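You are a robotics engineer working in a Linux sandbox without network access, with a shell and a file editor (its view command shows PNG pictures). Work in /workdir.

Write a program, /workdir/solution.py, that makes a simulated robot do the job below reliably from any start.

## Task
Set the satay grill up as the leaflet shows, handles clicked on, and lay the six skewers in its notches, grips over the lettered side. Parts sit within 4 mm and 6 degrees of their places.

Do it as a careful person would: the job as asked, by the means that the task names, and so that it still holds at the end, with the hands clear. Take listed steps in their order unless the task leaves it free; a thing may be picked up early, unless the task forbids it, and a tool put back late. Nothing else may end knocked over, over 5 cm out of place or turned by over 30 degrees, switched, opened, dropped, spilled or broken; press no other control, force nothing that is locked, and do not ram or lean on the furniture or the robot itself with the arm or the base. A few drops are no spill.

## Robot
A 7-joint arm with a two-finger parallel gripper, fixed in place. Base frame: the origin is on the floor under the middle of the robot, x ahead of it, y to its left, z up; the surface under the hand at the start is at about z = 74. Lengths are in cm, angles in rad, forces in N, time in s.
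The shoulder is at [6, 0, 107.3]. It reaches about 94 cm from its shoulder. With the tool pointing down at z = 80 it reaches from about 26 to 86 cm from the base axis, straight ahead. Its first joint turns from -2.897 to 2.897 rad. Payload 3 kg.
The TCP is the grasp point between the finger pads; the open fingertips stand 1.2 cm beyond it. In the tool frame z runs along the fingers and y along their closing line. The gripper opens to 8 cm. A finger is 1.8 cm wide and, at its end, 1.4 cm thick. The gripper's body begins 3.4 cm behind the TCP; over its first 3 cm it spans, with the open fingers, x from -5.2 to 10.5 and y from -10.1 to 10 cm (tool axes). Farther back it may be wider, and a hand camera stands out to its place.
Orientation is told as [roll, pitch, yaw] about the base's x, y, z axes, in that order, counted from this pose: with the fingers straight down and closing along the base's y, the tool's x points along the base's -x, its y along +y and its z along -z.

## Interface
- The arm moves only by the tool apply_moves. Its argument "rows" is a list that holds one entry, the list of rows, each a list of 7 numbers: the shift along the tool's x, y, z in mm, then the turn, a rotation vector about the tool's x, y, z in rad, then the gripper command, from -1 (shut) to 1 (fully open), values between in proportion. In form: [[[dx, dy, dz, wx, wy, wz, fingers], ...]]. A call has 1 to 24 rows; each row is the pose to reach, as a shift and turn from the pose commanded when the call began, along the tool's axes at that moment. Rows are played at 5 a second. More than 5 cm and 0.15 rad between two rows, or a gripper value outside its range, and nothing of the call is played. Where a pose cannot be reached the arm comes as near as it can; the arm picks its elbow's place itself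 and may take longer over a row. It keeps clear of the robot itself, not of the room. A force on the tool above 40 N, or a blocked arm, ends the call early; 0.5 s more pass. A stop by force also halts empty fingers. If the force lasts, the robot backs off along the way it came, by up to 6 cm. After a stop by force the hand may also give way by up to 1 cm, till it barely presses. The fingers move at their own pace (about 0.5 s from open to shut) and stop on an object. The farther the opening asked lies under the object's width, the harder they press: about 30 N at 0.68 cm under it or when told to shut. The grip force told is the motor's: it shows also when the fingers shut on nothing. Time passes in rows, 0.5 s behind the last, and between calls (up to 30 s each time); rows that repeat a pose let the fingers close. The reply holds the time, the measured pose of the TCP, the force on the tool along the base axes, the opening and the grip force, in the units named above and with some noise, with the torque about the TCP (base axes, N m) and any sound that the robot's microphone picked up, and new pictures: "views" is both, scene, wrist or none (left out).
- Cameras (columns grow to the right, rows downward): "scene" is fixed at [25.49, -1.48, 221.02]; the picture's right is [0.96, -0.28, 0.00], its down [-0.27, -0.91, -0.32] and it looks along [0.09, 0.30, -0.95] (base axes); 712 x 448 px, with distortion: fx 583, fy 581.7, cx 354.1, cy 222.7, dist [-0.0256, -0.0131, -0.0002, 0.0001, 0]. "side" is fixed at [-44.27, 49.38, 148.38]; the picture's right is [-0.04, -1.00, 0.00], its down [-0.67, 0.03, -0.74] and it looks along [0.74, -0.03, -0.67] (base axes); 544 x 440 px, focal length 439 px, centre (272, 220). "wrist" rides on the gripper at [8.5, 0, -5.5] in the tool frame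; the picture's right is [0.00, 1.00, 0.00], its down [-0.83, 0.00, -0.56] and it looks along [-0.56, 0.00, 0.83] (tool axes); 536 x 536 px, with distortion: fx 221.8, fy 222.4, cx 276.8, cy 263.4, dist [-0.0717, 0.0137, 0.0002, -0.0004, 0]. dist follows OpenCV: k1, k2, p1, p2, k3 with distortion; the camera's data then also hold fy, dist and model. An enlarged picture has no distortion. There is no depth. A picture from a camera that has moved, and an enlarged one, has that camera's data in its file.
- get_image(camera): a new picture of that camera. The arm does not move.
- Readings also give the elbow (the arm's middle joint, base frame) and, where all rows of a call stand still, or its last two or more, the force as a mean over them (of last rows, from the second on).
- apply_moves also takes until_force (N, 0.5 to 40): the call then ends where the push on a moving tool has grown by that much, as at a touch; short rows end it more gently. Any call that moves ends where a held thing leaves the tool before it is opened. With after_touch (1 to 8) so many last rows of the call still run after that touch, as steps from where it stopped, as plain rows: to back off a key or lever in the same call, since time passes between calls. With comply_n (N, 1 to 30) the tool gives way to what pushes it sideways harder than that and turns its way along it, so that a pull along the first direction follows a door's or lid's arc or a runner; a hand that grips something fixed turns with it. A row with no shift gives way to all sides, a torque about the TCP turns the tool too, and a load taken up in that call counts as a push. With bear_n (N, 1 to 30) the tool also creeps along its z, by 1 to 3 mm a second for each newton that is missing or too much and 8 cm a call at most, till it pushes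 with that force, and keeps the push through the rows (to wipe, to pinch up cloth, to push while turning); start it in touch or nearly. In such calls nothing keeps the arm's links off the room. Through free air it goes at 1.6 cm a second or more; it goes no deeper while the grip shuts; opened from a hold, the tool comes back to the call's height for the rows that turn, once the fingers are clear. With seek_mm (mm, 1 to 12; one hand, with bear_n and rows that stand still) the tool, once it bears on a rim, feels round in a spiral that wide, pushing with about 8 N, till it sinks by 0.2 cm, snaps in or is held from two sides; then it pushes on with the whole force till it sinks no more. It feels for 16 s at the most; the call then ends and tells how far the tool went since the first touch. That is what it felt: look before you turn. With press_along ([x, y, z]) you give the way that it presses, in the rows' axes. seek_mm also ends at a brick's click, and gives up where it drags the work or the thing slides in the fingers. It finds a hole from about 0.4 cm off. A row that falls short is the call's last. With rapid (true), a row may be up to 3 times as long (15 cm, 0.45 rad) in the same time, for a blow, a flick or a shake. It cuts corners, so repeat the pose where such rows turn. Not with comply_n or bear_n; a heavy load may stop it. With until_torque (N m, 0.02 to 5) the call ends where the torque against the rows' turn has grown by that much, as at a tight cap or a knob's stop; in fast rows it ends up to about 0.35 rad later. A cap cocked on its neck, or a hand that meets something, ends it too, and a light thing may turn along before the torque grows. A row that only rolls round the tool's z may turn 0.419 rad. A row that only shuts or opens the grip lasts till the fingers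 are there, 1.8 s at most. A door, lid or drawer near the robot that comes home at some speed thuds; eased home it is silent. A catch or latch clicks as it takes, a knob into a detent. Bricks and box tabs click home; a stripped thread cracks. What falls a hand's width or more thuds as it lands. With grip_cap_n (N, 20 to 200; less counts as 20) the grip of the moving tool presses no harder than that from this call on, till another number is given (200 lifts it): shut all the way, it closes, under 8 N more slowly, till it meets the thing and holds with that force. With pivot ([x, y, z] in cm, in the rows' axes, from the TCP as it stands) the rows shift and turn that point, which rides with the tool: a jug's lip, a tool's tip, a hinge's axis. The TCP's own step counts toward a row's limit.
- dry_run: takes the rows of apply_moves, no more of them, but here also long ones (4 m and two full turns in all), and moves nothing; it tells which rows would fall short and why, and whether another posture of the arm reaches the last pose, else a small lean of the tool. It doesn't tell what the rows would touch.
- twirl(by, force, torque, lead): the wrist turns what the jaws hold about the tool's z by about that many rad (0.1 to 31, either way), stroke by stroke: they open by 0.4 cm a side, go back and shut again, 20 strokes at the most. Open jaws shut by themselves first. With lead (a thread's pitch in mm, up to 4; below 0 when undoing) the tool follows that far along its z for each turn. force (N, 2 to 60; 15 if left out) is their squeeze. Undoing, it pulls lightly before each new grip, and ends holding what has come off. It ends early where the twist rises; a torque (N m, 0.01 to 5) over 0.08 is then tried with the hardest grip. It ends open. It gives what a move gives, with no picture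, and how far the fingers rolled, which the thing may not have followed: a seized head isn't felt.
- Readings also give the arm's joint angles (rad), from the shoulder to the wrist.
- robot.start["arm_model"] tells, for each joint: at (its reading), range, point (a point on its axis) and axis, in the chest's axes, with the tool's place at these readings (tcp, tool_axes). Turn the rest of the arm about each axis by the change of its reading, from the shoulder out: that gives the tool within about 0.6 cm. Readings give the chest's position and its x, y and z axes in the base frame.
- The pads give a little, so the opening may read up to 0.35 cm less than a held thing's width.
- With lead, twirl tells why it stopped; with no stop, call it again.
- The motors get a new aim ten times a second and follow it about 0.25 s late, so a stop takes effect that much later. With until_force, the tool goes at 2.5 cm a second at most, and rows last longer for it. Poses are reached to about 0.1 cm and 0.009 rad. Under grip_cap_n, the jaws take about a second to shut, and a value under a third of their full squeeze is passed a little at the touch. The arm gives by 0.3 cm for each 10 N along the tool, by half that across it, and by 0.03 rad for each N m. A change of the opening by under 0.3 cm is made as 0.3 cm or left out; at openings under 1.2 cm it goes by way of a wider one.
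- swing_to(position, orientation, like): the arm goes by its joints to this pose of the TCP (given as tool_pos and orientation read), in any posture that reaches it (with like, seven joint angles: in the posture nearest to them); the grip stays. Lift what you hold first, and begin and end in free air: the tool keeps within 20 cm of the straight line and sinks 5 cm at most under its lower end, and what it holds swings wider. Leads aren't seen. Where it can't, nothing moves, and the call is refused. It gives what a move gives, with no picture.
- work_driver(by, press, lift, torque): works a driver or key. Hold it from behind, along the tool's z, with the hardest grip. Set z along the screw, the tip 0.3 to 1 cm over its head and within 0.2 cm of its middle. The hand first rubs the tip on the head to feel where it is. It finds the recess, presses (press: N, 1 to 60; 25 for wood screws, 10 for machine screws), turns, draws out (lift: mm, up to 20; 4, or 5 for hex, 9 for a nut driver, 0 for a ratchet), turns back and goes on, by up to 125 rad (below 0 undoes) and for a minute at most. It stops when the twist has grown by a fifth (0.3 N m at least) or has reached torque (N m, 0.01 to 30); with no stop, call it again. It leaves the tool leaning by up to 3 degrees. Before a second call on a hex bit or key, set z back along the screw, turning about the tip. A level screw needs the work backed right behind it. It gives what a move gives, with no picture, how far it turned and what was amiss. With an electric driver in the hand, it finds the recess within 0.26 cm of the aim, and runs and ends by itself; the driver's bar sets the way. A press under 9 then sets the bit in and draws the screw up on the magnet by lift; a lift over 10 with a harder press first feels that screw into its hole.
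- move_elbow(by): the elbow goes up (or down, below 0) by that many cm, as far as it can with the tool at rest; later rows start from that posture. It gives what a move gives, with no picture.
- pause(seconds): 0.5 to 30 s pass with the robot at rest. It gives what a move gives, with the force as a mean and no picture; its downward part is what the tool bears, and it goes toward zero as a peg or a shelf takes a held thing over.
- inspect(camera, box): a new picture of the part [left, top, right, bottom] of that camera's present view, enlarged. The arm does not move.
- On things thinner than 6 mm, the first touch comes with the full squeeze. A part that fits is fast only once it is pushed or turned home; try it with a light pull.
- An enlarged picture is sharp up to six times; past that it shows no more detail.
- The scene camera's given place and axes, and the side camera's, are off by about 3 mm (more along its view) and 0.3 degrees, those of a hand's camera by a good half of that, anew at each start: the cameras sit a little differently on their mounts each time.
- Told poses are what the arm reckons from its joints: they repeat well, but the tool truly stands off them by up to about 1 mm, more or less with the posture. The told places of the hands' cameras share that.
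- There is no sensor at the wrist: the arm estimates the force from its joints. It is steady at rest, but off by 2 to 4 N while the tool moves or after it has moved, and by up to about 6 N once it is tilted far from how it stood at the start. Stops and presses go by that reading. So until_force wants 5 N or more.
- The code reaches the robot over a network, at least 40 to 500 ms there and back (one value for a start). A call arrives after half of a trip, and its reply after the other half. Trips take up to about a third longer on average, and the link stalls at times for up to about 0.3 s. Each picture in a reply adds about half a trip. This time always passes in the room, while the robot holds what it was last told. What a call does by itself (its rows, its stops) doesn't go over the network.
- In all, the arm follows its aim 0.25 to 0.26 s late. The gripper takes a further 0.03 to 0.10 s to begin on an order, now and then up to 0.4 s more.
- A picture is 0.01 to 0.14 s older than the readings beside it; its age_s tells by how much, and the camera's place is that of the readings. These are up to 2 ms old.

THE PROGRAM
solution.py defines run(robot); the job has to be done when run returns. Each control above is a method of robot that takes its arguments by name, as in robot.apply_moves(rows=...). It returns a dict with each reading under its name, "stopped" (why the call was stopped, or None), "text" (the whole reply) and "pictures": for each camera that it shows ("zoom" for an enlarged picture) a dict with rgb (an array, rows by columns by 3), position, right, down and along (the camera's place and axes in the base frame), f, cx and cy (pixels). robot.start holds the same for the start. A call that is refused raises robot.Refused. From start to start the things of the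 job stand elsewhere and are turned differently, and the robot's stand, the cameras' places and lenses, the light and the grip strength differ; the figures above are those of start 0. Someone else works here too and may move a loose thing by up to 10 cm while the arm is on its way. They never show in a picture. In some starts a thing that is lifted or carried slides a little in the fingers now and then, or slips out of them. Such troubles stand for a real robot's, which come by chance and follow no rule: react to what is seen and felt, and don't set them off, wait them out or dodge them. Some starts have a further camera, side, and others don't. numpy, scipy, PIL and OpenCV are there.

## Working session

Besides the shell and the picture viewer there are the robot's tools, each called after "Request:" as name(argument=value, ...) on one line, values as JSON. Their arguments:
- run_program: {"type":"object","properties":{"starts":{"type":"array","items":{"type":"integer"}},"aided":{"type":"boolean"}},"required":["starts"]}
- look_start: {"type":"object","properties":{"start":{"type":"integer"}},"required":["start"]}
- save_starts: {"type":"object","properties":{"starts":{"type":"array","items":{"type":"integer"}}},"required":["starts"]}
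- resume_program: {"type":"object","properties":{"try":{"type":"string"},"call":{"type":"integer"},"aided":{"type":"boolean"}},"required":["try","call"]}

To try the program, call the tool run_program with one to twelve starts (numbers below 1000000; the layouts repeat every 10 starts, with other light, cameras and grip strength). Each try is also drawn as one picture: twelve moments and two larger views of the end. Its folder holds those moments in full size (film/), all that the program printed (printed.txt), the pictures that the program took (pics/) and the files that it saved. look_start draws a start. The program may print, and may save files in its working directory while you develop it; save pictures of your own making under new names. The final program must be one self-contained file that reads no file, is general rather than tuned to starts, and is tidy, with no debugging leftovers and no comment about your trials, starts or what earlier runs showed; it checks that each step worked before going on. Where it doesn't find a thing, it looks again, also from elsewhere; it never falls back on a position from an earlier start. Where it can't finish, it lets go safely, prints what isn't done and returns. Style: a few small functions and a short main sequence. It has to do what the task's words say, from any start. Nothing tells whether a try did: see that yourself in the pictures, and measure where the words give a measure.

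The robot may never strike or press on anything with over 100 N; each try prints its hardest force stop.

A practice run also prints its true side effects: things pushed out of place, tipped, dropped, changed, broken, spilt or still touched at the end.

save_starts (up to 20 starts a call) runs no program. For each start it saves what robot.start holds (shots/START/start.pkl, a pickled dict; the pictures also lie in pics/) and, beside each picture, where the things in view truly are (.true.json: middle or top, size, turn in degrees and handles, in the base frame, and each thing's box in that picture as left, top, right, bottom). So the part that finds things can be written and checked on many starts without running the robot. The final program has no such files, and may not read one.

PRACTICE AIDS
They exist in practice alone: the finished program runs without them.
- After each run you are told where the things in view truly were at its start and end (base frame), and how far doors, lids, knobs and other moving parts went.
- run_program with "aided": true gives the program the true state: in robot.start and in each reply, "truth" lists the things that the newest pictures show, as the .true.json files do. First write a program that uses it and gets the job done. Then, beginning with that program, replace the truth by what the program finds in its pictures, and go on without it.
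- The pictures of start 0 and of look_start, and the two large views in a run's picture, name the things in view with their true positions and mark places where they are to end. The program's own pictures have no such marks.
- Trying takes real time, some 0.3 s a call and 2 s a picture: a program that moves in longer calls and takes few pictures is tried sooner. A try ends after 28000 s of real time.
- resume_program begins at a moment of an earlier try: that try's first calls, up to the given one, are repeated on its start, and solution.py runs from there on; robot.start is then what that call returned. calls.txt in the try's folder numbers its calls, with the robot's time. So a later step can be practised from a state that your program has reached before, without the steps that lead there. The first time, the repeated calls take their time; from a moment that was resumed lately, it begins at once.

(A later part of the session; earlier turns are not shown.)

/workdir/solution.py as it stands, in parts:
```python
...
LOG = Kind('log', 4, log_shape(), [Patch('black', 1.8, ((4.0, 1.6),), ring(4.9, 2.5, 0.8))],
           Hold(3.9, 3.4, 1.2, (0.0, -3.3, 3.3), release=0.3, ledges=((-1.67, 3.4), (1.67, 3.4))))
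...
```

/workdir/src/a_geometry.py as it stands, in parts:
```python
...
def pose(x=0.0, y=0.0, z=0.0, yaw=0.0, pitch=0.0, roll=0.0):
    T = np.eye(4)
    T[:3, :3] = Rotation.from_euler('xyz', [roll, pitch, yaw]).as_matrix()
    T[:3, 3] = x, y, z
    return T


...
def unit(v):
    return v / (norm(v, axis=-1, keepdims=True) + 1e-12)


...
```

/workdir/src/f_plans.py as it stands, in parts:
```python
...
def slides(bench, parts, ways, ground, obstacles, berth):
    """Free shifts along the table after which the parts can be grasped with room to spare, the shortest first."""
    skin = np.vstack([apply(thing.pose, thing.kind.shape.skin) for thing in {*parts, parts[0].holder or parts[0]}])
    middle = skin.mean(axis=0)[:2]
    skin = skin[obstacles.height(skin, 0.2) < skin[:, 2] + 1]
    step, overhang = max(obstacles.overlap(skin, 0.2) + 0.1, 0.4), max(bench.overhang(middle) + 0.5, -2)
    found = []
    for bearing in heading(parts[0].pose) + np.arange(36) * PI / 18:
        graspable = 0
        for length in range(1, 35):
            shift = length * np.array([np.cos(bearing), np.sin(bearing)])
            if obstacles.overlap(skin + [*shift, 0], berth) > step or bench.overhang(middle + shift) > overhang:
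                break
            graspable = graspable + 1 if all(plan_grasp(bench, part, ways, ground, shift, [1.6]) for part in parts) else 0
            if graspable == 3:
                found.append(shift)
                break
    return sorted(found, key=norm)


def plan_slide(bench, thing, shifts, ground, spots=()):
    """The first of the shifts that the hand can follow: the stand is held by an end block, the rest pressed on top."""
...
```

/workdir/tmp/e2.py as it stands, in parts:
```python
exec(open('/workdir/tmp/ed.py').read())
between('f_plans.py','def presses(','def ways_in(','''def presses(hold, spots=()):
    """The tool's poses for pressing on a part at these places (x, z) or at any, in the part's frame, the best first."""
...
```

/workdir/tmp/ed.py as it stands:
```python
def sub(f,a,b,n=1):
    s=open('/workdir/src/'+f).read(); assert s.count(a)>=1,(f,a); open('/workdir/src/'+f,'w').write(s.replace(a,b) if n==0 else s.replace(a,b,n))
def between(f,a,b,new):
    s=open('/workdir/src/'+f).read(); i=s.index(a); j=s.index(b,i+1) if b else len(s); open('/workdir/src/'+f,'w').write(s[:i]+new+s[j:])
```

```bash
cd /workdir; cat src/b_parts.py; cat src/g_job.py
```

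```text
# ---------------------------------------------------------------- the kit

# The firebox: origin on the table, x along it, the lettered side towards -y.
TABLE = 74.0
LENGTH, WIDTH, WALL, FLOOR, RIM = 14.5, 7.3, 0.4, 2.0, 10.0
TAB, PEG_TOP, PEG_X, PEG_Y = 6.45, 7.85, 16.26, 2.4
LEDGE, SLOT_FLOOR, SLOT_Y = 4.2, 8.2, 6.32
NOTCH_STEP, NOTCH_FLOOR = 4.5, 2.7
NOTCHES = NOTCH_STEP * (np.arange(6) - 2.5)
SIDES = (-1, 1)
STAND_SLOTS = [pose(0, 2.2 * side, 0.5) for side in SIDES]
BOARD_SIZE = (12.3, 15.3, 0.8)


def firebox_shape():
    solids = []
    for side in SIDES:
        for x, y in ((LENGTH, (side * (WIDTH - WALL), side * WIDTH)), ((side * (LENGTH - WALL), side * LENGTH), WIDTH)):
            solids += [block(x, y, (RIM - 0.02, RIM), 'teal'), block(x, y, (FLOOR, RIM - 0.02), 'lining', traced=False)]
        solids += [block(LENGTH, (side * (WIDTH - 0.02), side * WIDTH), (FLOOR, RIM), 'teal'),
                   block((side * (LENGTH - 0.02), side * LENGTH), WIDTH, (FLOOR, RIM), 'teal'),
                   block((side * LENGTH, side * 17.5), 3.5, (TAB - 0.3, TAB), 'steel', traced=False)]
        solids += [block((side * 12.7, side * (LENGTH - WALL)), (end * 5.8, end * (WIDTH - WALL)), (7.7, RIM + 0.2),
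                         'steel', traced=False) for end in SIDES]
    return Shape(solids + [block(LENGTH, WIDTH, (FLOOR, FLOOR + 1), 'lining', traced=False)], 0.8)


def grate_shape():
    bars = [block((x - 0.35, x + 0.35), 13.8, (0, 0.6), 'black', 0.05) for x in (-5.0, -1.67, 1.67, 5.0)]
    ribs = [block(5.4, (y - half, y + half), (0, 1.35), 'black', 0.1)
            for y, half in ((-11.9, 0.3), (-6.6, 0.3), (0, 0.55), (6.6, 0.3), (11.9, 0.3))]
    return Shape(bars + ribs + [block(2.0, 0.5, (1.0, 4.5), 'black', 0.2)], 0.7)


def rail_shape():
    solids = [block(13.95, 0.15, (0, NOTCH_FLOOR), 'steel')]
    for left, right in zip(np.r_[-14.67, NOTCHES], np.r_[NOTCHES, 14.67]):
        tooth = [(max(left + 0.4, -13.95), NOTCH_FLOOR), (left + 0.72, 3.6), (right - 0.72, 3.6),
                 (min(right - 0.4, 13.95), NOTCH_FLOOR)]
        solids += [prism(tooth, 1, 0.15, 'steel'), block((left + 0.72, right - 0.72), 0.15, (3.59, 3.6), 'steel')]
    return Shape(solids + [block((x - 0.4, x + 0.4), 0.15, (2.69, NOTCH_FLOOR), 'steel') for x in NOTCHES])


def fallen_rail_shape():
    """The rail lying flat, its teeth towards +y."""
    return Shape([Solid(apply(pose(0, -1.8, 0.15, roll=-PI / 2), solid.corners), 'sheet') for solid in rail_shape().solids])


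def skewer_shape(food_width, food_height):
    """Origin on the stick in the middle of the food, x towards the tip."""
    point = [(8.4, -0.28), (8.4, 0.28), (9.2, 0.1), (9.2, -0.1)]
    return Shape([block((-13.88, -9.25), 0.68, 0.58, 'brown', 0.25), block((-9.25, 8.4), 0.28, 0.1, 'bamboo'),
                  prism(point, 2, 0.1, 'bamboo'), block(5.15, food_width / 2, food_height / 2, 'food', traced=False)], 0.3)


@lru_cache(64)
def hand_shape(opening):
    """The hand in the tool's frame."""
    solids = [prism([(-2.0, -3.4), (2.0, -3.4), (2.7, -10.6), (-2.7, -10.6)], 1, 10.2, 'white'),
              block((-5.2, -2.0), 1.7, (-8.2, -4.5), 'white'),
              prism([(9.4, -4.6), (10.9, -6.6), (9.0, -8.0), (7.6, -6.0)], 1, 1.6, 'camera'),
              block(4.6, (-9.2, 9.2), (-14.5, -10.6), 'white')]
    for side in SIDES:
        inner, outer = side * opening / 2, side * (opening / 2 + 1.4)
        shank = [(inner + side * 0.8, -0.55), (outer, -0.55), (outer + side * 1.1, -2.3),
                 (outer + side * 1.1, -3.4), (inner + side * 0.8, -3.4)]
        solids += [block(0.9, (inner, outer), (-0.55, 1.2), 'black'), prism(shank, 0, 1.05, 'white')]
    for solid in solids:
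        solid.traced = False
    return Shape(solids)


def leaflet_shape():
    """The leaning sheet and the wall behind it; origin under the sheet's lower edge."""
    return Shape([prism([(0, 0), (14.9, 25.7), (16, 25.7), (16, 0)], 0, 21, 'paper'),
                  block(70, (16, 30), (0, 27), 'paper', traced=False)], 1.5)


def log_shape():
    return Shape([prism([(1.95 * np.cos(a), 1.7 + 1.95 * np.sin(a)) for a in np.arange(6) * PI / 3], 0, 4.25, 'charcoal')], 0.3)


def handle_shape():
    return Shape([block(4.13, 1.1, (0, 1.35), 'brown'), block(4.13, 1.1, (1.3, 2.4), 'brown', 0.25)], 0.25)


def stand_shape():
    return Shape([block(9, 4, (0, 0.5), 'wood'), *(block((side * 7, side * 9), 4, (0, 1.5), 'wood') for side in SIDES)])


@dataclass(frozen=True)
class Patch:
    """Seen from above at height z, the material fills the rectangles inside and is absent from those outside."""
    material: str
    z: float
    inside: tuple
    outside: tuple


def ring(x, y, width):
    """Four rectangles round one of half widths x and y."""
    return (*(((side * x, side * (x + width)), y) for side in SIDES),
            *((x + width, (side * y, side * (y + width))) for side in SIDES))


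def stripes(places, half_width, y):
    return tuple(((x - half_width, x + half_width), y) for x in places)


def leaflet_patches():
    """Three rows of drawings and the title."""
    rows = [Patch('ink', 1.73 * y, stripes((-13.6, 0, 13.6), 3, (y - 0.8, y + 0.8)),
                  stripes((-19.9, -6.8, 6.8, 19.9), 1, (y - 1, y + 1))) for y in (2.35, 6.5, 10.8)]
    return rows + [Patch('ink', 24.3, stripes([-11.5], 8.5, (13.7, 14.4)), stripes([9.5], 9.5, (13.7, 14.4)))]


def skewer_patches(food):
    return [Patch('brown', 1.6, stripes([-11.6], 2.2, 0.5), (((-14, -9.2), (1.1, 1.9)), ((-14, -9.2), (-1.9, -1.1)))),
            Patch('food', 1.8, ((5, 1.2),), ((8, (2.0, 2.6)), (8, (-2.6, -2.0)), *stripes((-6.4, 6.4), 0.6, 2))),
            Patch(food, 1.8, stripes((-3.75, 3.75), 1.25, 1.2), ())]


@dataclass(frozen=True)
class Hold:
    """How a part is pinched: its width and top there, the fingertips' height, and the choices of place and angle.

    The fingers open by `release` to let it go; `ledges` are further places (x, z) where it may be pressed on.
    They close to `shut`, with at most `force` newtons.
    """
    width: float
    top: float
    tips: float
    along: tuple = (0.0,)
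    pitches: tuple = (0.0,)
    yaws: tuple = (0.0, PI)
    release: float = 1.2
    ledges: tuple = ()
    shut: float = 0.0
    force: float = 200.0


@dataclass(eq=False)
class Kind:
    """A kind of thing; it looks the same again after a turn by `period`, and its origin rests `rest` above its support."""
    name: str
    count: int
    shape: Shape
    patches: list
    hold: Hold = None
    period: float = PI
    rest: float = 0.0


SKEWER_HOLD = Hold(1.4, 0.58, -0.55, (-11.0, -10.2, -12.6), (0.0, 15 * DEG, -15 * DEG, 30 * DEG),
                   ledges=((-7.2, 0.1), (7.2, 0.1)), shut=1.03, force=20.0)
FIREBOX = Kind('firebox', 1, firebox_shape(), [Patch('wood', RIM, ((13.8, 6.6),), ring(14.4, 7.2, 1.2))])
LEAFLET = Kind('leaflet', 1, leaflet_shape(), leaflet_patches(), period=2 * PI)
BOARD = Kind('board', 1, Shape([block(*BOARD_SIZE[:2], (0, BOARD_SIZE[2]), 'white')], 0.8),
             [Patch('white', 0.8, ring(10.8, 13.8, 1.2), ring(12.7, 15.7, 1.2))])
STAND = Kind('rail stand', 1, stand_shape(), [Patch('wood', 0.8, ((8.7, 3.7),), ring(9.7, 4.7, 1.5))],
             Hold(2.0, 1.5, 0.7, (8.0, -8.0), yaws=(PI / 2, -PI / 2)))
HANDLE = Kind('handle', 2, handle_shape(), [Patch('brown', 1.3, ((4.0, 1.0),), ring(4.8, 1.9, 1.0))],
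              Hold(2.2, 2.4, 1.2, (0.0, -2.0, 2.0), release=0.3, ledges=((-3.5, 2.4), (3.5, 2.4))))
GRATE = Kind('grate', 1, grate_shape(),
             [Patch('black', 0.5, stripes((-5.0, -1.67, 1.67, 5.0), 0.35, 13.5), stripes((-6.7, -3.33, 0, 3.33, 6.7), 0.5, 13.5))],
             Hold(1.0, 4.5, 2.8, pitches=(0.0, 15 * DEG)))
LOG = Kind('log', 4, log_shape(), [Patch('black', 1.8, ((4.0, 1.6),), ring(4.9, 2.5, 0.8))],
           Hold(3.9, 3.4, 1.2, (0.0, -3.3, 3.3), release=0.3, ledges=((-1.67, 3.4), (1.67, 3.4))))
RAIL = Kind('rail', 2, rail_shape(), [], Hold(0.3, 3.6, 2.3))
FALLEN_RAIL = Kind('fallen rail', 0, fallen_rail_shape(), [], Hold(3.6, 0.3, -0.05, release=0.35), 2 * PI)
SHRIMP = Kind('shrimp skewer', 4, skewer_shape(3.3, 1.4), skewer_patches('orange'), SKEWER_HOLD, 2 * PI, 0.7)
VEGETABLE = Kind('vegetable skewer', 2, skewer_shape(2.9, 1.7), skewer_patches('green'), SKEWER_HOLD, 2 * PI, 0.8)


@dataclass(eq=False)
class Seat:
    """A place in the firebox; its part goes in by the poses in `way` and is let go `drop` above it.

    The part counts as seated when the share `proof` of its outline is seen no more than `play` off.
    """
    kind: Kind
    place: np.ndarray
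    drop: float = 0.05
    play: float = 0.26
    proof: float = 0.4
    way: tuple = ()


def skewer_seats(*notches):
    return [Seat(VEGETABLE if i % 3 == 1 else SHRIMP, pose(NOTCHES[i], 0, SLOT_FLOOR + NOTCH_FLOOR + 0.15, PI / 2), play=0.2)
            for i in notches]


HANDLE_SEATS = [Seat(HANDLE, pose(side * PEG_X, 0, TAB, PI / 2), RIM + 0.12 - TAB - HANDLE.hold.tips) for side in SIDES]
GRATE_SEATS = [Seat(GRATE, pose(0, 0, LEDGE, PI / 2))]
LOG_SEATS = [Seat(LOG, pose(side * x, 0, LEDGE + 0.6, PI / 2), drop) for x, drop in ((9.33, 0.05), (3.85, 1.1)) for side in SIDES]
END_FIRST = (*(pose(x, 0, z, pitch=3.5 * DEG) for x, z in ((-0.45, 3.4), (-0.45, 1.85), (0.25, 1.85))), pose(0.15, 0, 1.2))
RAIL_SEATS = [Seat(RAIL, pose(0, side * SLOT_Y, SLOT_FLOOR), play=0.6, proof=0.5, way=END_FIRST) for side in SIDES]
SKEWER_SEATS = skewer_seats(1, 0, 2, 4, 3, 5)
SEATS = HANDLE_SEATS + GRATE_SEATS + LOG_SEATS + RAIL_SEATS + SKEWER_SEATS

# A fallen rail is tipped over the edge of the rail stand's blocks, with one fingertip on the table and one on the stand's plate.
STAND_SIDES = [pose(yaw=yaw) @ pose(x, -4) for x in (0, -5, 5) for yaw in (0, PI)]
STRADDLE = pose(0, -0.25, 0.43, roll=5 * DEG)


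# ---------------------------------------------------------------- handling

def approach(bench, plan):
    """Bring the hand just over the planned spot; returns whether the thing is still where the plan took it to be."""
    arm, thing, planned = bench.arm, plan.thing, plan.tool
    bench.travel(shifted(planned, z=9), max(plan.opening, 4.0))
    for height in (3.5, 1.0):
        bench.locate(thing, arm.look())
        if distance(plan.tool, planned) > 1 or not bench.is_free(shifted(plan.tool, z=0.2), plan.opening - 0.2, bench.ground(thing), 0):
            return False
        arm.asked_opening = plan.opening if height < 2 else arm.asked_opening
        arm.move(shifted(plan.tool, z=max(height, thing.kind.hold.top - thing.kind.hold.tips + 0.6)))
    thing.confirmed = False
    return True


def lower(arm, T, pace=0.4):
    """Go down to a pose until something is felt; returns how far short of it the tool stopped."""
    arm.move(T, pace, until_force=8)
    return arm.tool[2, 3] - T[2, 3]


def pinch(bench, plan):
    arm, hold = bench.arm, plan.thing.kind.hold
    arm.settle(shifted(plan.tool, z=arm.tool[2, 3] - plan.tool[2, 3]))
    short = lower(arm, plan.tool)
    if short > 0.4:
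        bench.bumps.append(arm.tool)
        raise Trouble(f'the fingers met something beside the {plan.thing.kind.name}')
    arm.set_opening(hold.shut, grip_cap_n=hold.force)
    note('pinch', plan.thing.kind, short, arm.opening, arm.reply['finger_force'])  #DEV
    if not arm.grips(hold.width):
        arm.set_opening(plan.opening)
        raise Trouble(f'the {plan.thing.kind.name} was not caught')


def slide(bench, plan):
    """Draw a thing along the table."""
    arm = bench.arm
    if plan.opening:
        pinch(bench, plan)
    elif lower(arm, shifted(plan.tool, z=-0.8), 0.2) < 0.1:
        raise Trouble(f'the {plan.thing.kind.name} was not felt')
    else:
        arm.rise(-0.15)
    start = arm.tool
    arm.move(shifted(turned(start, plan.turn), *plan.shift), 0.5, until_force=15)
    plan.thing.put(shifted(plan.thing.pose, *(arm.tool - start)[:2, 3]))
    if plan.opening:
        arm.set_opening(plan.opening)
    arm.rise(4)


def pick(bench, plan):
    thing = plan.thing
    pinch(bench, plan)
    bench.held, bench.grip = thing, shifted(plan.grip, z=bench.arm.tool[2, 3] - plan.tool[2, 3])
    shift = way_out(bench, thing)
    bench.taken_from, bench.bumps = (shifted(thing.pose, *shift), thing.holder), []
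    thing.put(thing.pose)
    if shift.any():
        note('DRAW OUT', shift)  #DEV
        bench.arm.rise(1)
        bench.arm.move(shifted(bench.arm.tool, *shift, 1), 0.5, until_force=12)


def let_go(bench, T, holder=None, seat=None):
    """Open the fingers on the held part, which then lies at T, and draw them out."""
    arm, hold = bench.arm, bench.held.kind.hold
    bench.held.put(T, holder, seat)
    bench.held = None
    arm.set_opening(hold.width + hold.release)
    arm.rise(hold.top - hold.tips + 1, 1.0)


def set_down(bench, T, holder=None):
    bench.travel(shifted(T @ bench.grip, z=3))
    bench.arm.settle(shifted(T @ bench.grip, z=3))
    lower(bench.arm, T @ bench.grip)
    let_go(bench, T, holder)


def free_hand(bench):
    """Put a part that is still held back where it was taken from; one that has slipped is missed from now on."""
    arm, thing = bench.arm, bench.held
    if thing and arm.grips(thing.kind.hold.width):
        set_down(bench, *bench.taken_from)
    elif thing:
        thing.put(arm.tool @ inv(bench.grip))
        bench.forget(thing)
        bench.held = None
        arm.rise(5, 1.0)


def is_near(A, B, play, angle=4 * DEG):
    error = step_between(B, A)
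    note('sits', error[:3], error[3:] / DEG)  #DEV
    return norm(error[:2]) < play and abs(error[2]) < 0.7 and norm(error[3:]) < angle


def lay(bench, seat, goal):
    """Lower the held part into its seat, and let go once it is seen to be there."""
    arm, thing = bench.arm, bench.held

    def at(offset):
        return bench.box.pose @ goal @ offset @ bench.grip

    entry = max(RIM + 0.8 - goal[2, 3], 1.5)
    bench.travel(at(pose(z=entry + 1.5)))
    if not bench.refit_load():
        bench.view_box()
        bench.travel(at(pose(z=entry + 1.5)))
    for nudge in ((0, 0), (0, 0.12), (0, -0.12)):
        arm.move(at(pose(z=entry)))
        bench.refit_load()
        for offset in seat.way or [pose(z=entry)]:
            arm.settle(at(pose(*nudge) @ offset))
        short = lower(arm, at(pose(*nudge, seat.drop)))
        bench.refit_load()
        note('lowered', short)  #DEV
        if short < 0.7 and is_near(thing.pose, bench.box.pose @ goal @ pose(z=seat.drop), 0.35):
            if seat.drop > 1:
                arm.settle(at(pose(z=seat.drop + max(short, 0))))
            return let_go(bench, bench.box.pose @ goal, bench.box, seat)
        arm.rise(entry - seat.drop - short, 1.0)
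    raise Trouble(f'the {thing.kind.name} does not go into its place')


def press_home(bench, handle, force):
    """Press a handle down its pegs with shut fingers; returns whether it clicked."""
    arm = bench.arm
    home = tool_at(*handle.grip_point + [0, 0, FINGERTIP], heading(arm.tool @ DOWN))
    arm.set_opening(0)
    arm.move(shifted(home, z=1.8), 1.0)
    arm.move(shifted(home, z=-1.2), 0.2, until_force=force)
    clicked = arm.heard('snap')
    note('press', clicked, arm.tool[2, 3] - home[2, 3], arm.reply['force'])  #DEV
    arm.rise(3, 1.0)
    return clicked


def draw_over_pegs(bench, handle):
    """Look whether a handle sits on top of its pegs, and if so draw the hole that is further off over its peg."""
    arm, goal, seat, yaw = bench.arm, handle.pose, handle.seat, heading(bench.arm.tool @ DOWN)
    views = [bench.look_from(T) for T in bench.viewpoints(goal)]
    found = fit(HANDLE.shape, shifted(goal, z=PEG_TOP - TAB), views, ASKEW, 1.5, bench.neighbours(handle))
    note('ON PEGS', found, HANDLE, 'off', inv(goal) @ found.pose)  #DEV
    if not found.good(0.6):
        return False
    shifts = {x: ((goal - found.pose) @ [x, 0, 0, 1])[:2] for x in (-PEG_Y, PEG_Y)}
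    x = max(shifts, key=lambda x: norm(shifts[x]))
    tool = tips_at(*apply(found.pose, [x, 0, HANDLE.hold.top]), yaw)
    bench.travel(shifted(tool, z=0.8), 0)
    arm.settle(shifted(tool, z=0.8))
    slide(bench, Plan(handle, inv(goal) @ tool, 0.0, shift=shifts[x] + 0.3 * unit(shifts[x])))
    handle.put(goal, bench.box, seat)
    return True


def click_on(bench, handle):
    for force in (32, 36, 36, 38, 38, 38):
        if press_home(bench, handle, force):
            return
        if not draw_over_pegs(bench, handle):
            break
    bench.forget(handle)
    raise Trouble('a handle does not click on')


def tip_over(bench, handle, grip, side):
    """Roll a handle a quarter turn towards a side, by bearing on that edge with one open finger and drawing it outwards."""
    arm, opening = bench.arm, 5.4
    edge = handle.pose @ pose(0, side * (0.5 - opening / 2), 1.1) @ grip
    bench.travel(shifted(edge, z=1), opening)
    arm.settle(shifted(edge, z=1))
    if not 0.2 < lower(arm, shifted(edge, z=-0.7), 0.1) < 1.2:
        raise Trouble('the edge of the handle was not felt')
    note('felt', arm.tool[2, 3] - edge[2, 3], arm.reply['force'])  #DEV
    path = [shifted(arm.tool, *handle.pose[:3, :3] @ [0, side * y, -z]) for y, z in ((0, 0), (0, 0.35), (1.0, 0.45), (2.0, 0.75))]
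    arm.follow([T for A, B in zip(path, path[1:]) for T in arm.line(A, B, 0.15)])


def holes_towards(bench, handle, side):
    """Look at a handle from one side; returns how clearly its holes show on that side or on top."""
    poses = [handle.pose @ tool_at(0, 0, 12, turn - side * PI / 2) @ pose(2) for turn in (0, 0.6, -0.6)]
    ground = bench.ground()
    view = bench.look_from(max(poses, key=lambda T: bench.is_free(T, 8, ground)))
    bench.locate(handle, view)
    note('holes', side, *(hole_contrast(handle.pose, view, face) for face in (side, 0)))  #DEV
    return max(hole_contrast(handle.pose, view, face) for face in (side, 0))


def set_upright(bench, handle):
    """Put the held handle down in a clear spot, and tip it until no holes show."""
    grip = shifted(bench.grip, x=-bench.grip[0, 3])
    set_down(bench, clear_spot(bench))
    for _ in range(5):
        contrast, side = max((holes_towards(bench, handle, side), side) for side in SIDES)
        if contrast < 0.5:
            handle.was_lost = False
            return
        note('TIP', side)  #DEV
        tip_over(bench, handle, grip, side)
    raise Trouble('a handle does not come upright')


# ---------------------------------------------------------------- the job

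def strays(bench, seats):
    """Look the firebox over, twice if in doubt; returns the parts that are off these seats, with their fits."""
    parts, views = [thing for thing in bench.things if thing.seat in seats], []
    for twist, margin in ((0.0, 0.3), (1.3, 0.0)):
        views.append(bench.view_box(twist))
        fits = {part: bench.refit(part, views, 0.8) for part in parts}
        for part, found in fits.items(): note('review', found, part.kind, 'off', inv(part.pose) @ found.pose)  #DEV
        parts = [part for part, found in fits.items()
                 if not (found.good(part.seat.proof + margin) and is_near(found.pose, part.pose, part.seat.play))]
        if not parts:
            break
    return [(part, fits[part]) for part in parts]


def nudge(bench, part, goal):
    """Shift and turn a part a little, pinched or else pressed where it is furthest off; returns whether that could be done."""
    change, turn, ground = goal - part.pose, wrap(heading(goal) - heading(part.pose)), bench.ground(part)
    ledges = sorted(part.kind.hold.ledges, key=lambda ledge: -norm(change @ [ledge[0], 0, ledge[1], 1]))
    plan = (plan_grasp(bench, part, [(grip, None) for grip in grips(part.kind)], ground)
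            or plan_slide(bench, part, [change[:2, 3]], ground, ledges))
    note('NUDGE', part.kind, change[:2, 3], turn / DEG, plan and plan.grip @ DOWN, plan and plan.opening)  #DEV
    if plan and approach(bench, plan):
        slide(bench, replace(plan, shift=(change @ plan.grip)[:2, 3], turn=turn))
        return True
    return False


def review(bench, seats):
    """Nudge the parts that lie a little off their seats; one that is further off counts as loose again."""
    for _ in range(4):
        if not (wrong := strays(bench, seats)):
            return
        part, found = wrong[0]
        goal, seat = part.pose, part.seat
        part.put(found.pose)
        if not found.good(seat.proof):
            bench.forget(part)
            break
        if not (is_near(found.pose, goal, 2.0, 15 * DEG) and nudge(bench, part, goal)):
            break
        part.put(goal, bench.box, seat)
    raise Trouble(f'a {part.kind.name} is not in its place')


def fetch(bench, kind, ways):
    """Take up a part in one of these ways, sliding it within grasp first if need be; returns its goal."""
    bench.straighten()
    for _ in range(6):
        plan = plan_fetch(bench, kind, ways)
        note('PLAN', plan.thing.kind, plan.thing.pose, 'grip', plan.grip @ DOWN, plan.opening, plan.shift)  #DEV
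        if approach(bench, plan):
            if plan.shift is None:
                pick(bench, plan)
                return plan.goal
            slide(bench, plan)
            if plan.thing.kind in (RAIL, FALLEN_RAIL):  # from close by, one notch cannot be told from the next
                bench.forget(plan.thing)
                bench.search()
    raise Trouble(f'no {kind.name} could be brought within grasp')


def ways_to_straddle(bench, stand):
    """The ways to hold a fallen rail over a side of the stand, which is slid first if the hand has no room there."""
    for _ in range(3):
        seats = [Seat(FALLEN_RAIL, side @ STRADDLE) for side in STAND_SIDES
                 if bench.overhang(apply(stand.pose @ side, [0, -3, 0])[:2]) < 0]
        with suppress(Trouble):
            return ways_in(bench, stand, seats)
        imagined = [Thing(FALLEN_RAIL, seat.place, stand) for seat in seats[:1]]
        plan = plan_clearing(bench, imagined, [(grip, None) for grip in grips(FALLEN_RAIL)])
        note('MAKE ROOM', plan and plan.shift)  #DEV
        if plan and approach(bench, plan):
            slide(bench, plan)
    raise Trouble('there is no room to stand the fallen rail up')


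def fetch_or_turn(bench, kind, ways):
    """Take up a part in one of these ways, after putting it down elsewhere if the hand cannot turn far enough for that."""
    for _ in range(3):
        goal = fetch(bench, kind, ways + [(grip, None) for grip in grips(kind)])
        if goal is not None:
            return goal
        note('TURN')  #DEV
        set_down(bench, clear_spot(bench))
    raise Trouble(f'the {kind.name} lies the wrong way round')


def lean_fallen_rail(bench, stand):
    """Grip a fallen rail deeper on the stand's blocks, pin the stand with one finger, and let the rail tip over their edge.

    It then leans caged between the fingers. Returns the place on the table below that edge.
    """
    side = fetch_or_turn(bench, FALLEN_RAIL, ways_to_straddle(bench, stand)) @ inv(STRADDLE)
    arm, slack = bench.arm, FALLEN_RAIL.hold.width + FALLEN_RAIL.hold.release

    def at(y, z):
        return stand.pose @ side @ pose(0, y, z) @ STRADDLE @ bench.grip

    bench.travel(at(1.2, 5))
    bench.refit_load()
    bench.locate(stand, arm.look())
    arm.settle(at(1.2, 3))
    lower(arm, at(1.2, 1.2), 0.2)
    arm.set_opening(slack)
    lower(arm, at(1.2, -0.6), 0.1)
    arm.set_opening(0, grip_cap_n=20)
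    arm.rise(0.4)
    arm.settle(at(0, 0.3))
    dev_rails(arm, 'carried'); note('side', side)  #DEV
    lower(arm, at(0, -0.6), 0.1)
    arm.rise(-0.3)
    arm.set_opening(slack)
    dev_rails(arm, 'tipped'); note(arm.reply['force'])  #DEV
    return stand.pose @ side


def fetch_fallen_rail(bench, stand, grip):
    """Push the foot of the leaning rail in by narrowing the fingers, and take the rail upright with that grip."""
    side, arm = lean_fallen_rail(bench, stand), bench.arm
    hand = min((grip, pose(yaw=PI) @ grip), key=lambda G: norm(step_between(side @ G, arm.tool)[3:]))
    arm.set_opening(1.7)
    dev_rails(arm, 'narrowed'); note(arm.reply['force'])  #DEV
    arm.rise(0.5, 0.2)
    arm.move(side @ pose(0, -0.9) @ hand, 0.4)
    dev_rails(arm, 'centred')  #DEV
    arm.set_opening(0, grip_cap_n=RAIL.hold.force)
    dev_rails(arm, 'pinched')  #DEV
    if not arm.grips(RAIL.hold.width):
        raise Trouble('the fallen rail did not come upright')
    bench.held.kind, bench.grip, bench.taken_from = RAIL, grip, (arm.tool @ inv(grip), None)
    note('STOOD UP', arm.opening, arm.reply['finger_force'], bench.grip)  #DEV


def fill(bench, seats):
    while empty := bench.empty(seats):
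        seat, ways = empty[0], ways_in(bench, bench.box, empty[:1])
        if not bench.loose(seat.kind) and bench.loose(FALLEN_RAIL) and bench.loose(STAND):
            grip, goal = ways[0]
            fetch_fallen_rail(bench, *bench.loose(STAND), grip)
        else:
            goal = fetch(bench, seat.kind, ways)
        part = bench.held
        if part.kind is not HANDLE:
            lay(bench, seat, goal)
            review(bench, seats)
        elif part.was_lost:
            set_upright(bench, part)
        else:
            lay(bench, seat, goal)
            click_on(bench, part)


def return_stand(bench):
    """Slide the rail stand back if it had to be drawn aside."""
    for _ in range(4):
        for stand in bench.loose(STAND):
            if distance(stand.pose, stand.home) < 1.5:
                return
            plan = plan_slide(bench, stand, [(stand.home - stand.pose)[:2, 3]], bench.ground(stand))
            if plan and approach(bench, plan):
                slide(bench, plan)
    raise Trouble('the rail stand is not back in its place')


def insist(bench, step, *arguments):
    """Do a step; after a trouble, free the hand, look for what is missed and begin the step afresh."""
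    for tries_left in reversed(range(10)):
        try:
            free_hand(bench)
            bench.search()
            return step(bench, *arguments)
        except Trouble as trouble:
            note('TROUBLE', trouble)  #DEV
            if not tries_left:
                raise
            print(f'Trying again: {trouble}')


def set_up(bench):
    bench.search(bench.find_box())
    for seats in (HANDLE_SEATS, GRATE_SEATS, LOG_SEATS, RAIL_SEATS):
        insist(bench, fill, seats)
    with suppress(Trouble):
        return_stand(bench)
    insist(bench, fill, SKEWER_SEATS)
    insist(bench, return_stand)


def run(robot):
    bench = Bench(robot)
    dev_start(robot, bench)  #DEV
    try:
        set_up(bench)
    except Trouble as trouble:
        with suppress(Trouble):
            free_hand(bench)
            bench.arm.rise(5)
        print(f'Stopped: {trouble}. Not in place:', ', '.join(seat.kind.name for seat in bench.empty(SEATS)) or 'no part')
    dev_end(robot, bench)  #DEV
```

```bash
cd /workdir; cat > tmp/e1.py <<'EOF'
exec(open('/workdir/tmp/ed.py').read())
sub('f_plans.py', '''    return sorted(found, key=norm)


def plan_slide''', '''    if parts[0].kind is LOG:  # drawn sideways, a log tends to stay behind
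        return sorted(found, key=lambda shift: norm(shift) + 8 * (abs(unit(shift) @ parts[0].pose[:2, 0]) < 0.45))
    return sorted(found, key=norm)


def plan_slide''')
EOF
python3 tmp/e1.py; cat tmp/final.sh; sh tmp/final.sh; wc -l solution.py; awk '{ if (length($0) > 130) c++ } END { print c+0, "lines over 130" }' solution.py; awk '{ if (length($0) > m) m = length($0) } END { print m }' solution.py; python3 -m pyflakes solution.py 2>&1 | head; cat src/a_geometry.py src/d_arm.py
```

```text
cd /workdir && cat src/[a-y]_*.py | grep -v '#DEV$' > solution.py && python -c "import ast;ast.parse(open('solution.py').read())" && ! grep -n -E "DEV|note\b|note_|dev_|six\(|open\(" solution.py
1718 solution.py
4 lines over 130
136
python3.13: No module named pyflakes
"""Sets up the satay grill: handles, grate, charcoal, rails and skewers, in the leaflet's order.

Lengths are in cm, angles in rad, poses are 4 x 4 matrices in the base frame.
"""
import itertools
from contextlib import suppress
from dataclasses import dataclass, field, replace
from functools import lru_cache

import cv2
import numpy as np
from numpy.linalg import inv, norm
from scipy import ndimage
from scipy.spatial import ConvexHull
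from scipy.spatial.transform import Rotation

PI = np.pi
DEG = PI / 180


class Trouble(Exception):
    """A step did not go as planned."""


# ---------------------------------------------------------------- poses

def pose(x=0.0, y=0.0, z=0.0, yaw=0.0, pitch=0.0, roll=0.0):
    T = np.eye(4)
    T[:3, :3] = Rotation.from_euler('xyz', [roll, pitch, yaw]).as_matrix()
    T[:3, 3] = x, y, z
    return T


def step_pose(step):
    """The pose made of a shift and a rotation vector."""
    T = np.eye(4)
    T[:3, :3] = Rotation.from_rotvec(step[3:]).as_matrix()
    T[:3, 3] = step[:3]
    return T


def step_between(A, B):
    """The shift and rotation vector that lead from A to B, in A's axes."""
    D = inv(A) @ B
    return np.r_[D[:3, 3], Rotation.from_matrix(D[:3, :3]).as_rotvec()]


def shifted(T, x=0.0, y=0.0, z=0.0):
    S = T.copy()
    S[:3, 3] += x, y, z
    return S


def turned(T, yaw):
    """A pose turned about the vertical through its own origin."""
    return pose(*T[:3, 3], yaw) @ shifted(T, *-T[:3, 3])


def apply(T, points):
    return np.asarray(points, float) @ T[:3, :3].T + T[:3, 3]


def heading(T):
    return np.arctan2(T[1, 0], T[0, 0])


def level(T):
    return pose(*T[:3, 3], heading(T))


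def wrap(angle):
    return (angle + PI) % (2 * PI) - PI


def unit(v):
    return v / (norm(v, axis=-1, keepdims=True) + 1e-12)


def distance(A, B):
    return norm(A[:2, 3] - B[:2, 3])


# ---------------------------------------------------------------- shapes

@dataclass
class Solid:
    """The convex hull of some corners, grown by a radius."""
    corners: np.ndarray
    material: str
    radius: float = 0.0
    traced: bool = True


def span(extent):
    return (-extent, extent) if np.isscalar(extent) else sorted(extent)


def block(x, y, z, material, radius=0.0, traced=True):
    """A block; each extent is a pair of limits or a half width."""
    limits = [(low + radius, high - radius) for low, high in map(span, (x, y, z))]
    return Solid(np.array(list(itertools.product(*limits))), material, radius, traced)


def prism(outline, axis, extent, material, radius=0.0, traced=True):
    corners = [np.insert(np.array(point, float), axis, end) for point in outline for end in span(extent)]
    return Solid(np.array(corners), material, radius, traced)


class Shape:
    """Convex solids, with the points along their edges that are looked for in pictures."""

    def __init__(self, solids, spacing=0.4):
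        self.solids = solids
        self.materials = np.array([solid.material for solid in solids])
        self.corners = np.vstack([solid.corners for solid in solids])
        planes, samples, skin = [], [], []
        for index, solid in enumerate(solids):
            hull = ConvexHull(solid.corners)
            for a, b in {pair for face in hull.simplices for pair in itertools.combinations(sorted(face), 2)}:
                skin.append(np.linspace(*hull.points[[a, b]], int(norm(hull.points[a] - hull.points[b]) / 0.9) + 2))
            planes.append(np.unique(hull.equations.round(6), axis=0) - [0, 0, 0, solid.radius])
            if solid.traced:
                samples += [[*row, solid.radius, index] for row in self.edge_samples(hull, spacing)]
        most = max(map(len, planes))
        self.planes = np.array([np.resize(faces, (most, 4)) for faces in planes])
        self.samples = np.array(samples).reshape(-1, 14)
        self.skin = np.unique(np.vstack(skin).round(1), axis=0)

    @staticmethod
    def edge_samples(hull, spacing):
        """Rows of a point, its edge's direction and the normals of the two faces there."""
        for a, neighbours in enumerate(hull.neighbors):
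            for b in neighbours:
                normal_a, normal_b = hull.equations[[a, b], :3]
                if a > b or normal_a @ normal_b > 0.9999:
                    continue
                start, end = hull.points[np.intersect1d(hull.simplices[a], hull.simplices[b])]
                length = norm(end - start)
                count = int(np.ceil(length / spacing)) if length > 0.15 else 0
                for share in (np.arange(count) + 0.5) / max(count, 1):
                    yield [*(start + share * (end - start)), *unit(end - start), *normal_a, *normal_b]

    def entries(self, T, eye, points):
        """Where the rays from the eye enter each solid: 1 is at the point, infinity a miss."""
        back = inv(T)
        eye = apply(back, eye)
        rate = np.einsum('nc,skc->nsk', apply(back, points) - eye, self.planes[..., :3]) + 1e-12
        crossing = -(self.planes[..., :3] @ eye + self.planes[..., 3]) / rate
        enter = np.where(rate < 0, crossing, 0).max(axis=2)
        leave = np.where(rate > 0, crossing, np.inf).min(axis=2)
        return np.where((0 < enter) & (enter < leave), enter, np.inf)

    def outline(self, T, eye, others=()):
        """Visible silhouette points (on charcoal also creases), with their directions, normals and materials."""
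        point = apply(T, self.samples[:, :3])
        along, normal_a, normal_b = (self.samples[:, i:i + 3] @ T[:3, :3].T for i in (3, 6, 9))
        ray = point - eye
        facing_a, facing_b = (-(normal * unit(ray)).sum(1) for normal in (normal_a, normal_b))
        owner = self.samples[:, 13].astype(int)
        crease = (np.minimum(facing_a, facing_b) > 0.15) & (self.materials[owner] == 'charcoal')
        keep = ((facing_a > 0) != (facing_b > 0)) | crease
        keep &= np.abs((unit(ray) * along).sum(1)) < 0.97
        keep &= (np.maximum(facing_a, facing_b) > 0.35) | (self.materials[owner] != 'teal')
        out = unit(np.cross(along, ray))
        out *= np.sign((out * (normal_a + normal_b)).sum(1))[:, None]
        point, along, out = (point + self.samples[:, 12:13] * out)[keep], along[keep], out[keep]
        owner, material = owner[keep], np.where(crease, 'crease', self.materials[owner])[keep]
        entry = self.entries(T, eye, point + 0.12 * out)
        entry[np.arange(len(owner)), owner] = np.inf
        nearest, backdrop = entry.min(axis=1), self.materials[entry.argmin(axis=1)]
        keep = (nearest > 0.99) & (np.isinf(nearest) | (backdrop != material) | (material == 'steel'))
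        for shape, place in others:
            for aside in (-0.1, 0.2):
                entry = shape.entries(place, eye, point + aside * out)
                blends = np.isfinite(entry[:, shape.materials == 'black']).any(axis=1) & (material == 'black')
                keep &= (entry.min(axis=1) > 1.02) & ~blends
        return point[keep], along[keep], out[keep], material[keep]


# ---------------------------------------------------------------- the arm

DOWN = np.diag([-1.0, 1.0, -1.0, 1.0])
FINGERTIP = 1.2
TWIST_MIDDLE, TWIST_RANGE = 0.78, 2.65
WRIST_BALL = 7.5 * unit(np.array(list(itertools.product(np.linspace(-1, 1, 7), np.linspace(-1, 1, 7), [-0.6]))))


def tool_at(x, y, z, yaw=0.0, pitch=0.0, roll=0.0):
    """A tool pose; at zero angles it points down, with the camera on its -x side."""
    return pose(x, y, z, yaw, pitch, roll) @ DOWN


def tips_at(x, y, z, yaw=0.0, pitch=0.0):
    """The tool pose that has the lowest edge of the fingertips at a point."""
    T = tool_at(0, 0, 0, yaw, pitch)
    return shifted(T, *([x, y, z] - apply(T, [0.9 * np.sign(-pitch), 0, FINGERTIP])))


class Arm:
    def __init__(self, robot):
        self.robot, self.reply = robot, robot.start
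        self.shoulder = np.array(robot.start['chest position']) + robot.start['arm_model']['point'][1]
        self.cameras = {name: Camera() for name in robot.start['pictures']}
        self.asked_opening = self.opening

    @property
    def tool(self):
        return tool_at(*self.reply['tool_pos'], *self.reply['orientation'][::-1])

    @property
    def opening(self):
        return self.reply['opening']

    def wrist(self, T):
        inwards = unit(apply(inv(T), self.shoulder)[:2])
        return apply(T, [*(8.8 * inwards), -20.7])

    def reaches(self, T):
        """Whether the wrist stays well inside its range of distance and twist."""
        x, y, _ = apply(inv(T), self.shoulder)
        stretch = self.wrist(T) - self.shoulder
        return norm(stretch[:2]) > 21.5 and norm(stretch) < 71 and abs(wrap(np.arctan2(y, x) - TWIST_MIDDLE)) < TWIST_RANGE

    def polar(self, T):
        """A pose as bearing and radius from the shoulder, height, twist and lean."""
        x, y, _ = T[:3, 3] - self.shoulder
        bearing = np.arctan2(y, x)
        turn = Rotation.from_matrix((pose(yaw=-bearing) @ T @ DOWN)[:3, :3])
        twist = TWIST_MIDDLE + wrap(2 * np.arctan2(*turn.as_quat()[2:]) - TWIST_MIDDLE)
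        lean = (turn * Rotation.from_euler('z', -twist)).as_rotvec()
        return np.array([bearing, np.hypot(x, y), T[2, 3], twist, *lean[:2]])

    def from_polar(self, bearing, radius, z, twist=0.0, *lean):
        lean = lean or (0.0, 0.0)
        return pose(*self.shoulder[:2], z, bearing) @ step_pose([radius, 0, 0, *lean, 0]) @ tool_at(0, 0, 0, twist)

    def arc(self, A, B):
        """Poses from A to B, going round the shoulder."""
        start, change = self.polar(A), self.polar(B) - self.polar(A)
        turn = np.hypot(change[0] + change[3], norm(change[4:]))
        count = int(max(np.hypot(change[0] * (start[1] + max(change[1], 0)), norm(change[1:3])) / 3, turn / 0.11)) + 1
        return [self.from_polar(*(start + change * i / count)) for i in range(count + 1)]

    @staticmethod
    def line(A, B, pace):
        """Poses from A to B, at most `pace` cm apart."""
        step = step_between(A, B)
        count = int(np.ceil(max(norm(step[:3]) / pace, norm(step[3:]) / min(0.12, 0.08 * pace), 1)))
        return [A @ step_pose(step * (i + 1) / count) for i in range(count)]

    def command(self, control, **arguments):
        try:
            self.reply = control(**arguments)
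        except self.robot.Refused as refusal:
            raise Trouble(f'a move was refused ({refusal})') from None

    def follow(self, path, **options):
        """Play a list of poses; returns whether it ran to its end."""
        fingers = float(np.clip(self.asked_opening / 4 - 1, -1, 1))
        for first in range(0, len(path), 24):
            tool = self.tool
            rows = [[*(step_between(tool, T) * [10, 10, 10, 1, 1, 1]).tolist(), fingers] for T in path[first:first + 24]]
            self.command(self.robot.apply_moves, rows=[rows], **options)
            note_reply(self.reply, path[first:first + 24][-1])  #DEV
            if self.reply['stopped'] or norm(step_between(self.tool, path[first:first + 24][-1])[:3]) > 1.5:
                return False
        return True

    def move(self, T, pace=2.5, **options):
        return self.follow(self.line(self.tool, T, pace), **options)

    def settle(self, T):
        """Go to a pose close by, and trim away what the arm falls short of it."""
        for _ in range(3):
            error = step_between(self.tool, T)
            if norm(error[:3]) < 0.05 and norm(error[3:]) < 0.006:
                break
            self.move(T, 1.0)

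    def rise(self, height, pace=2.0, **options):
        return self.move(shifted(self.tool, z=height), pace, **options)

    def set_opening(self, opening, **options):
        self.asked_opening = opening
        self.follow([self.tool] * 2, **options)

    def grips(self, width):
        """Whether the fingers press on something of that width."""
        return self.reply['finger_force'] > 2.5 and -min(0.45, width / 2) < self.opening - width < 0.3

    def heard(self, sound):
        return sound in str(self.reply.get('heard'))

    def look(self, name='wrist'):
        reply = self.robot.get_image(camera=name)
        note_picture(self, name); dev_truth(reply)  #DEV
        return View(reply['pictures'][name], self.cameras[name], [(hand_shape(round(self.opening, 1)), self.tool)])
```

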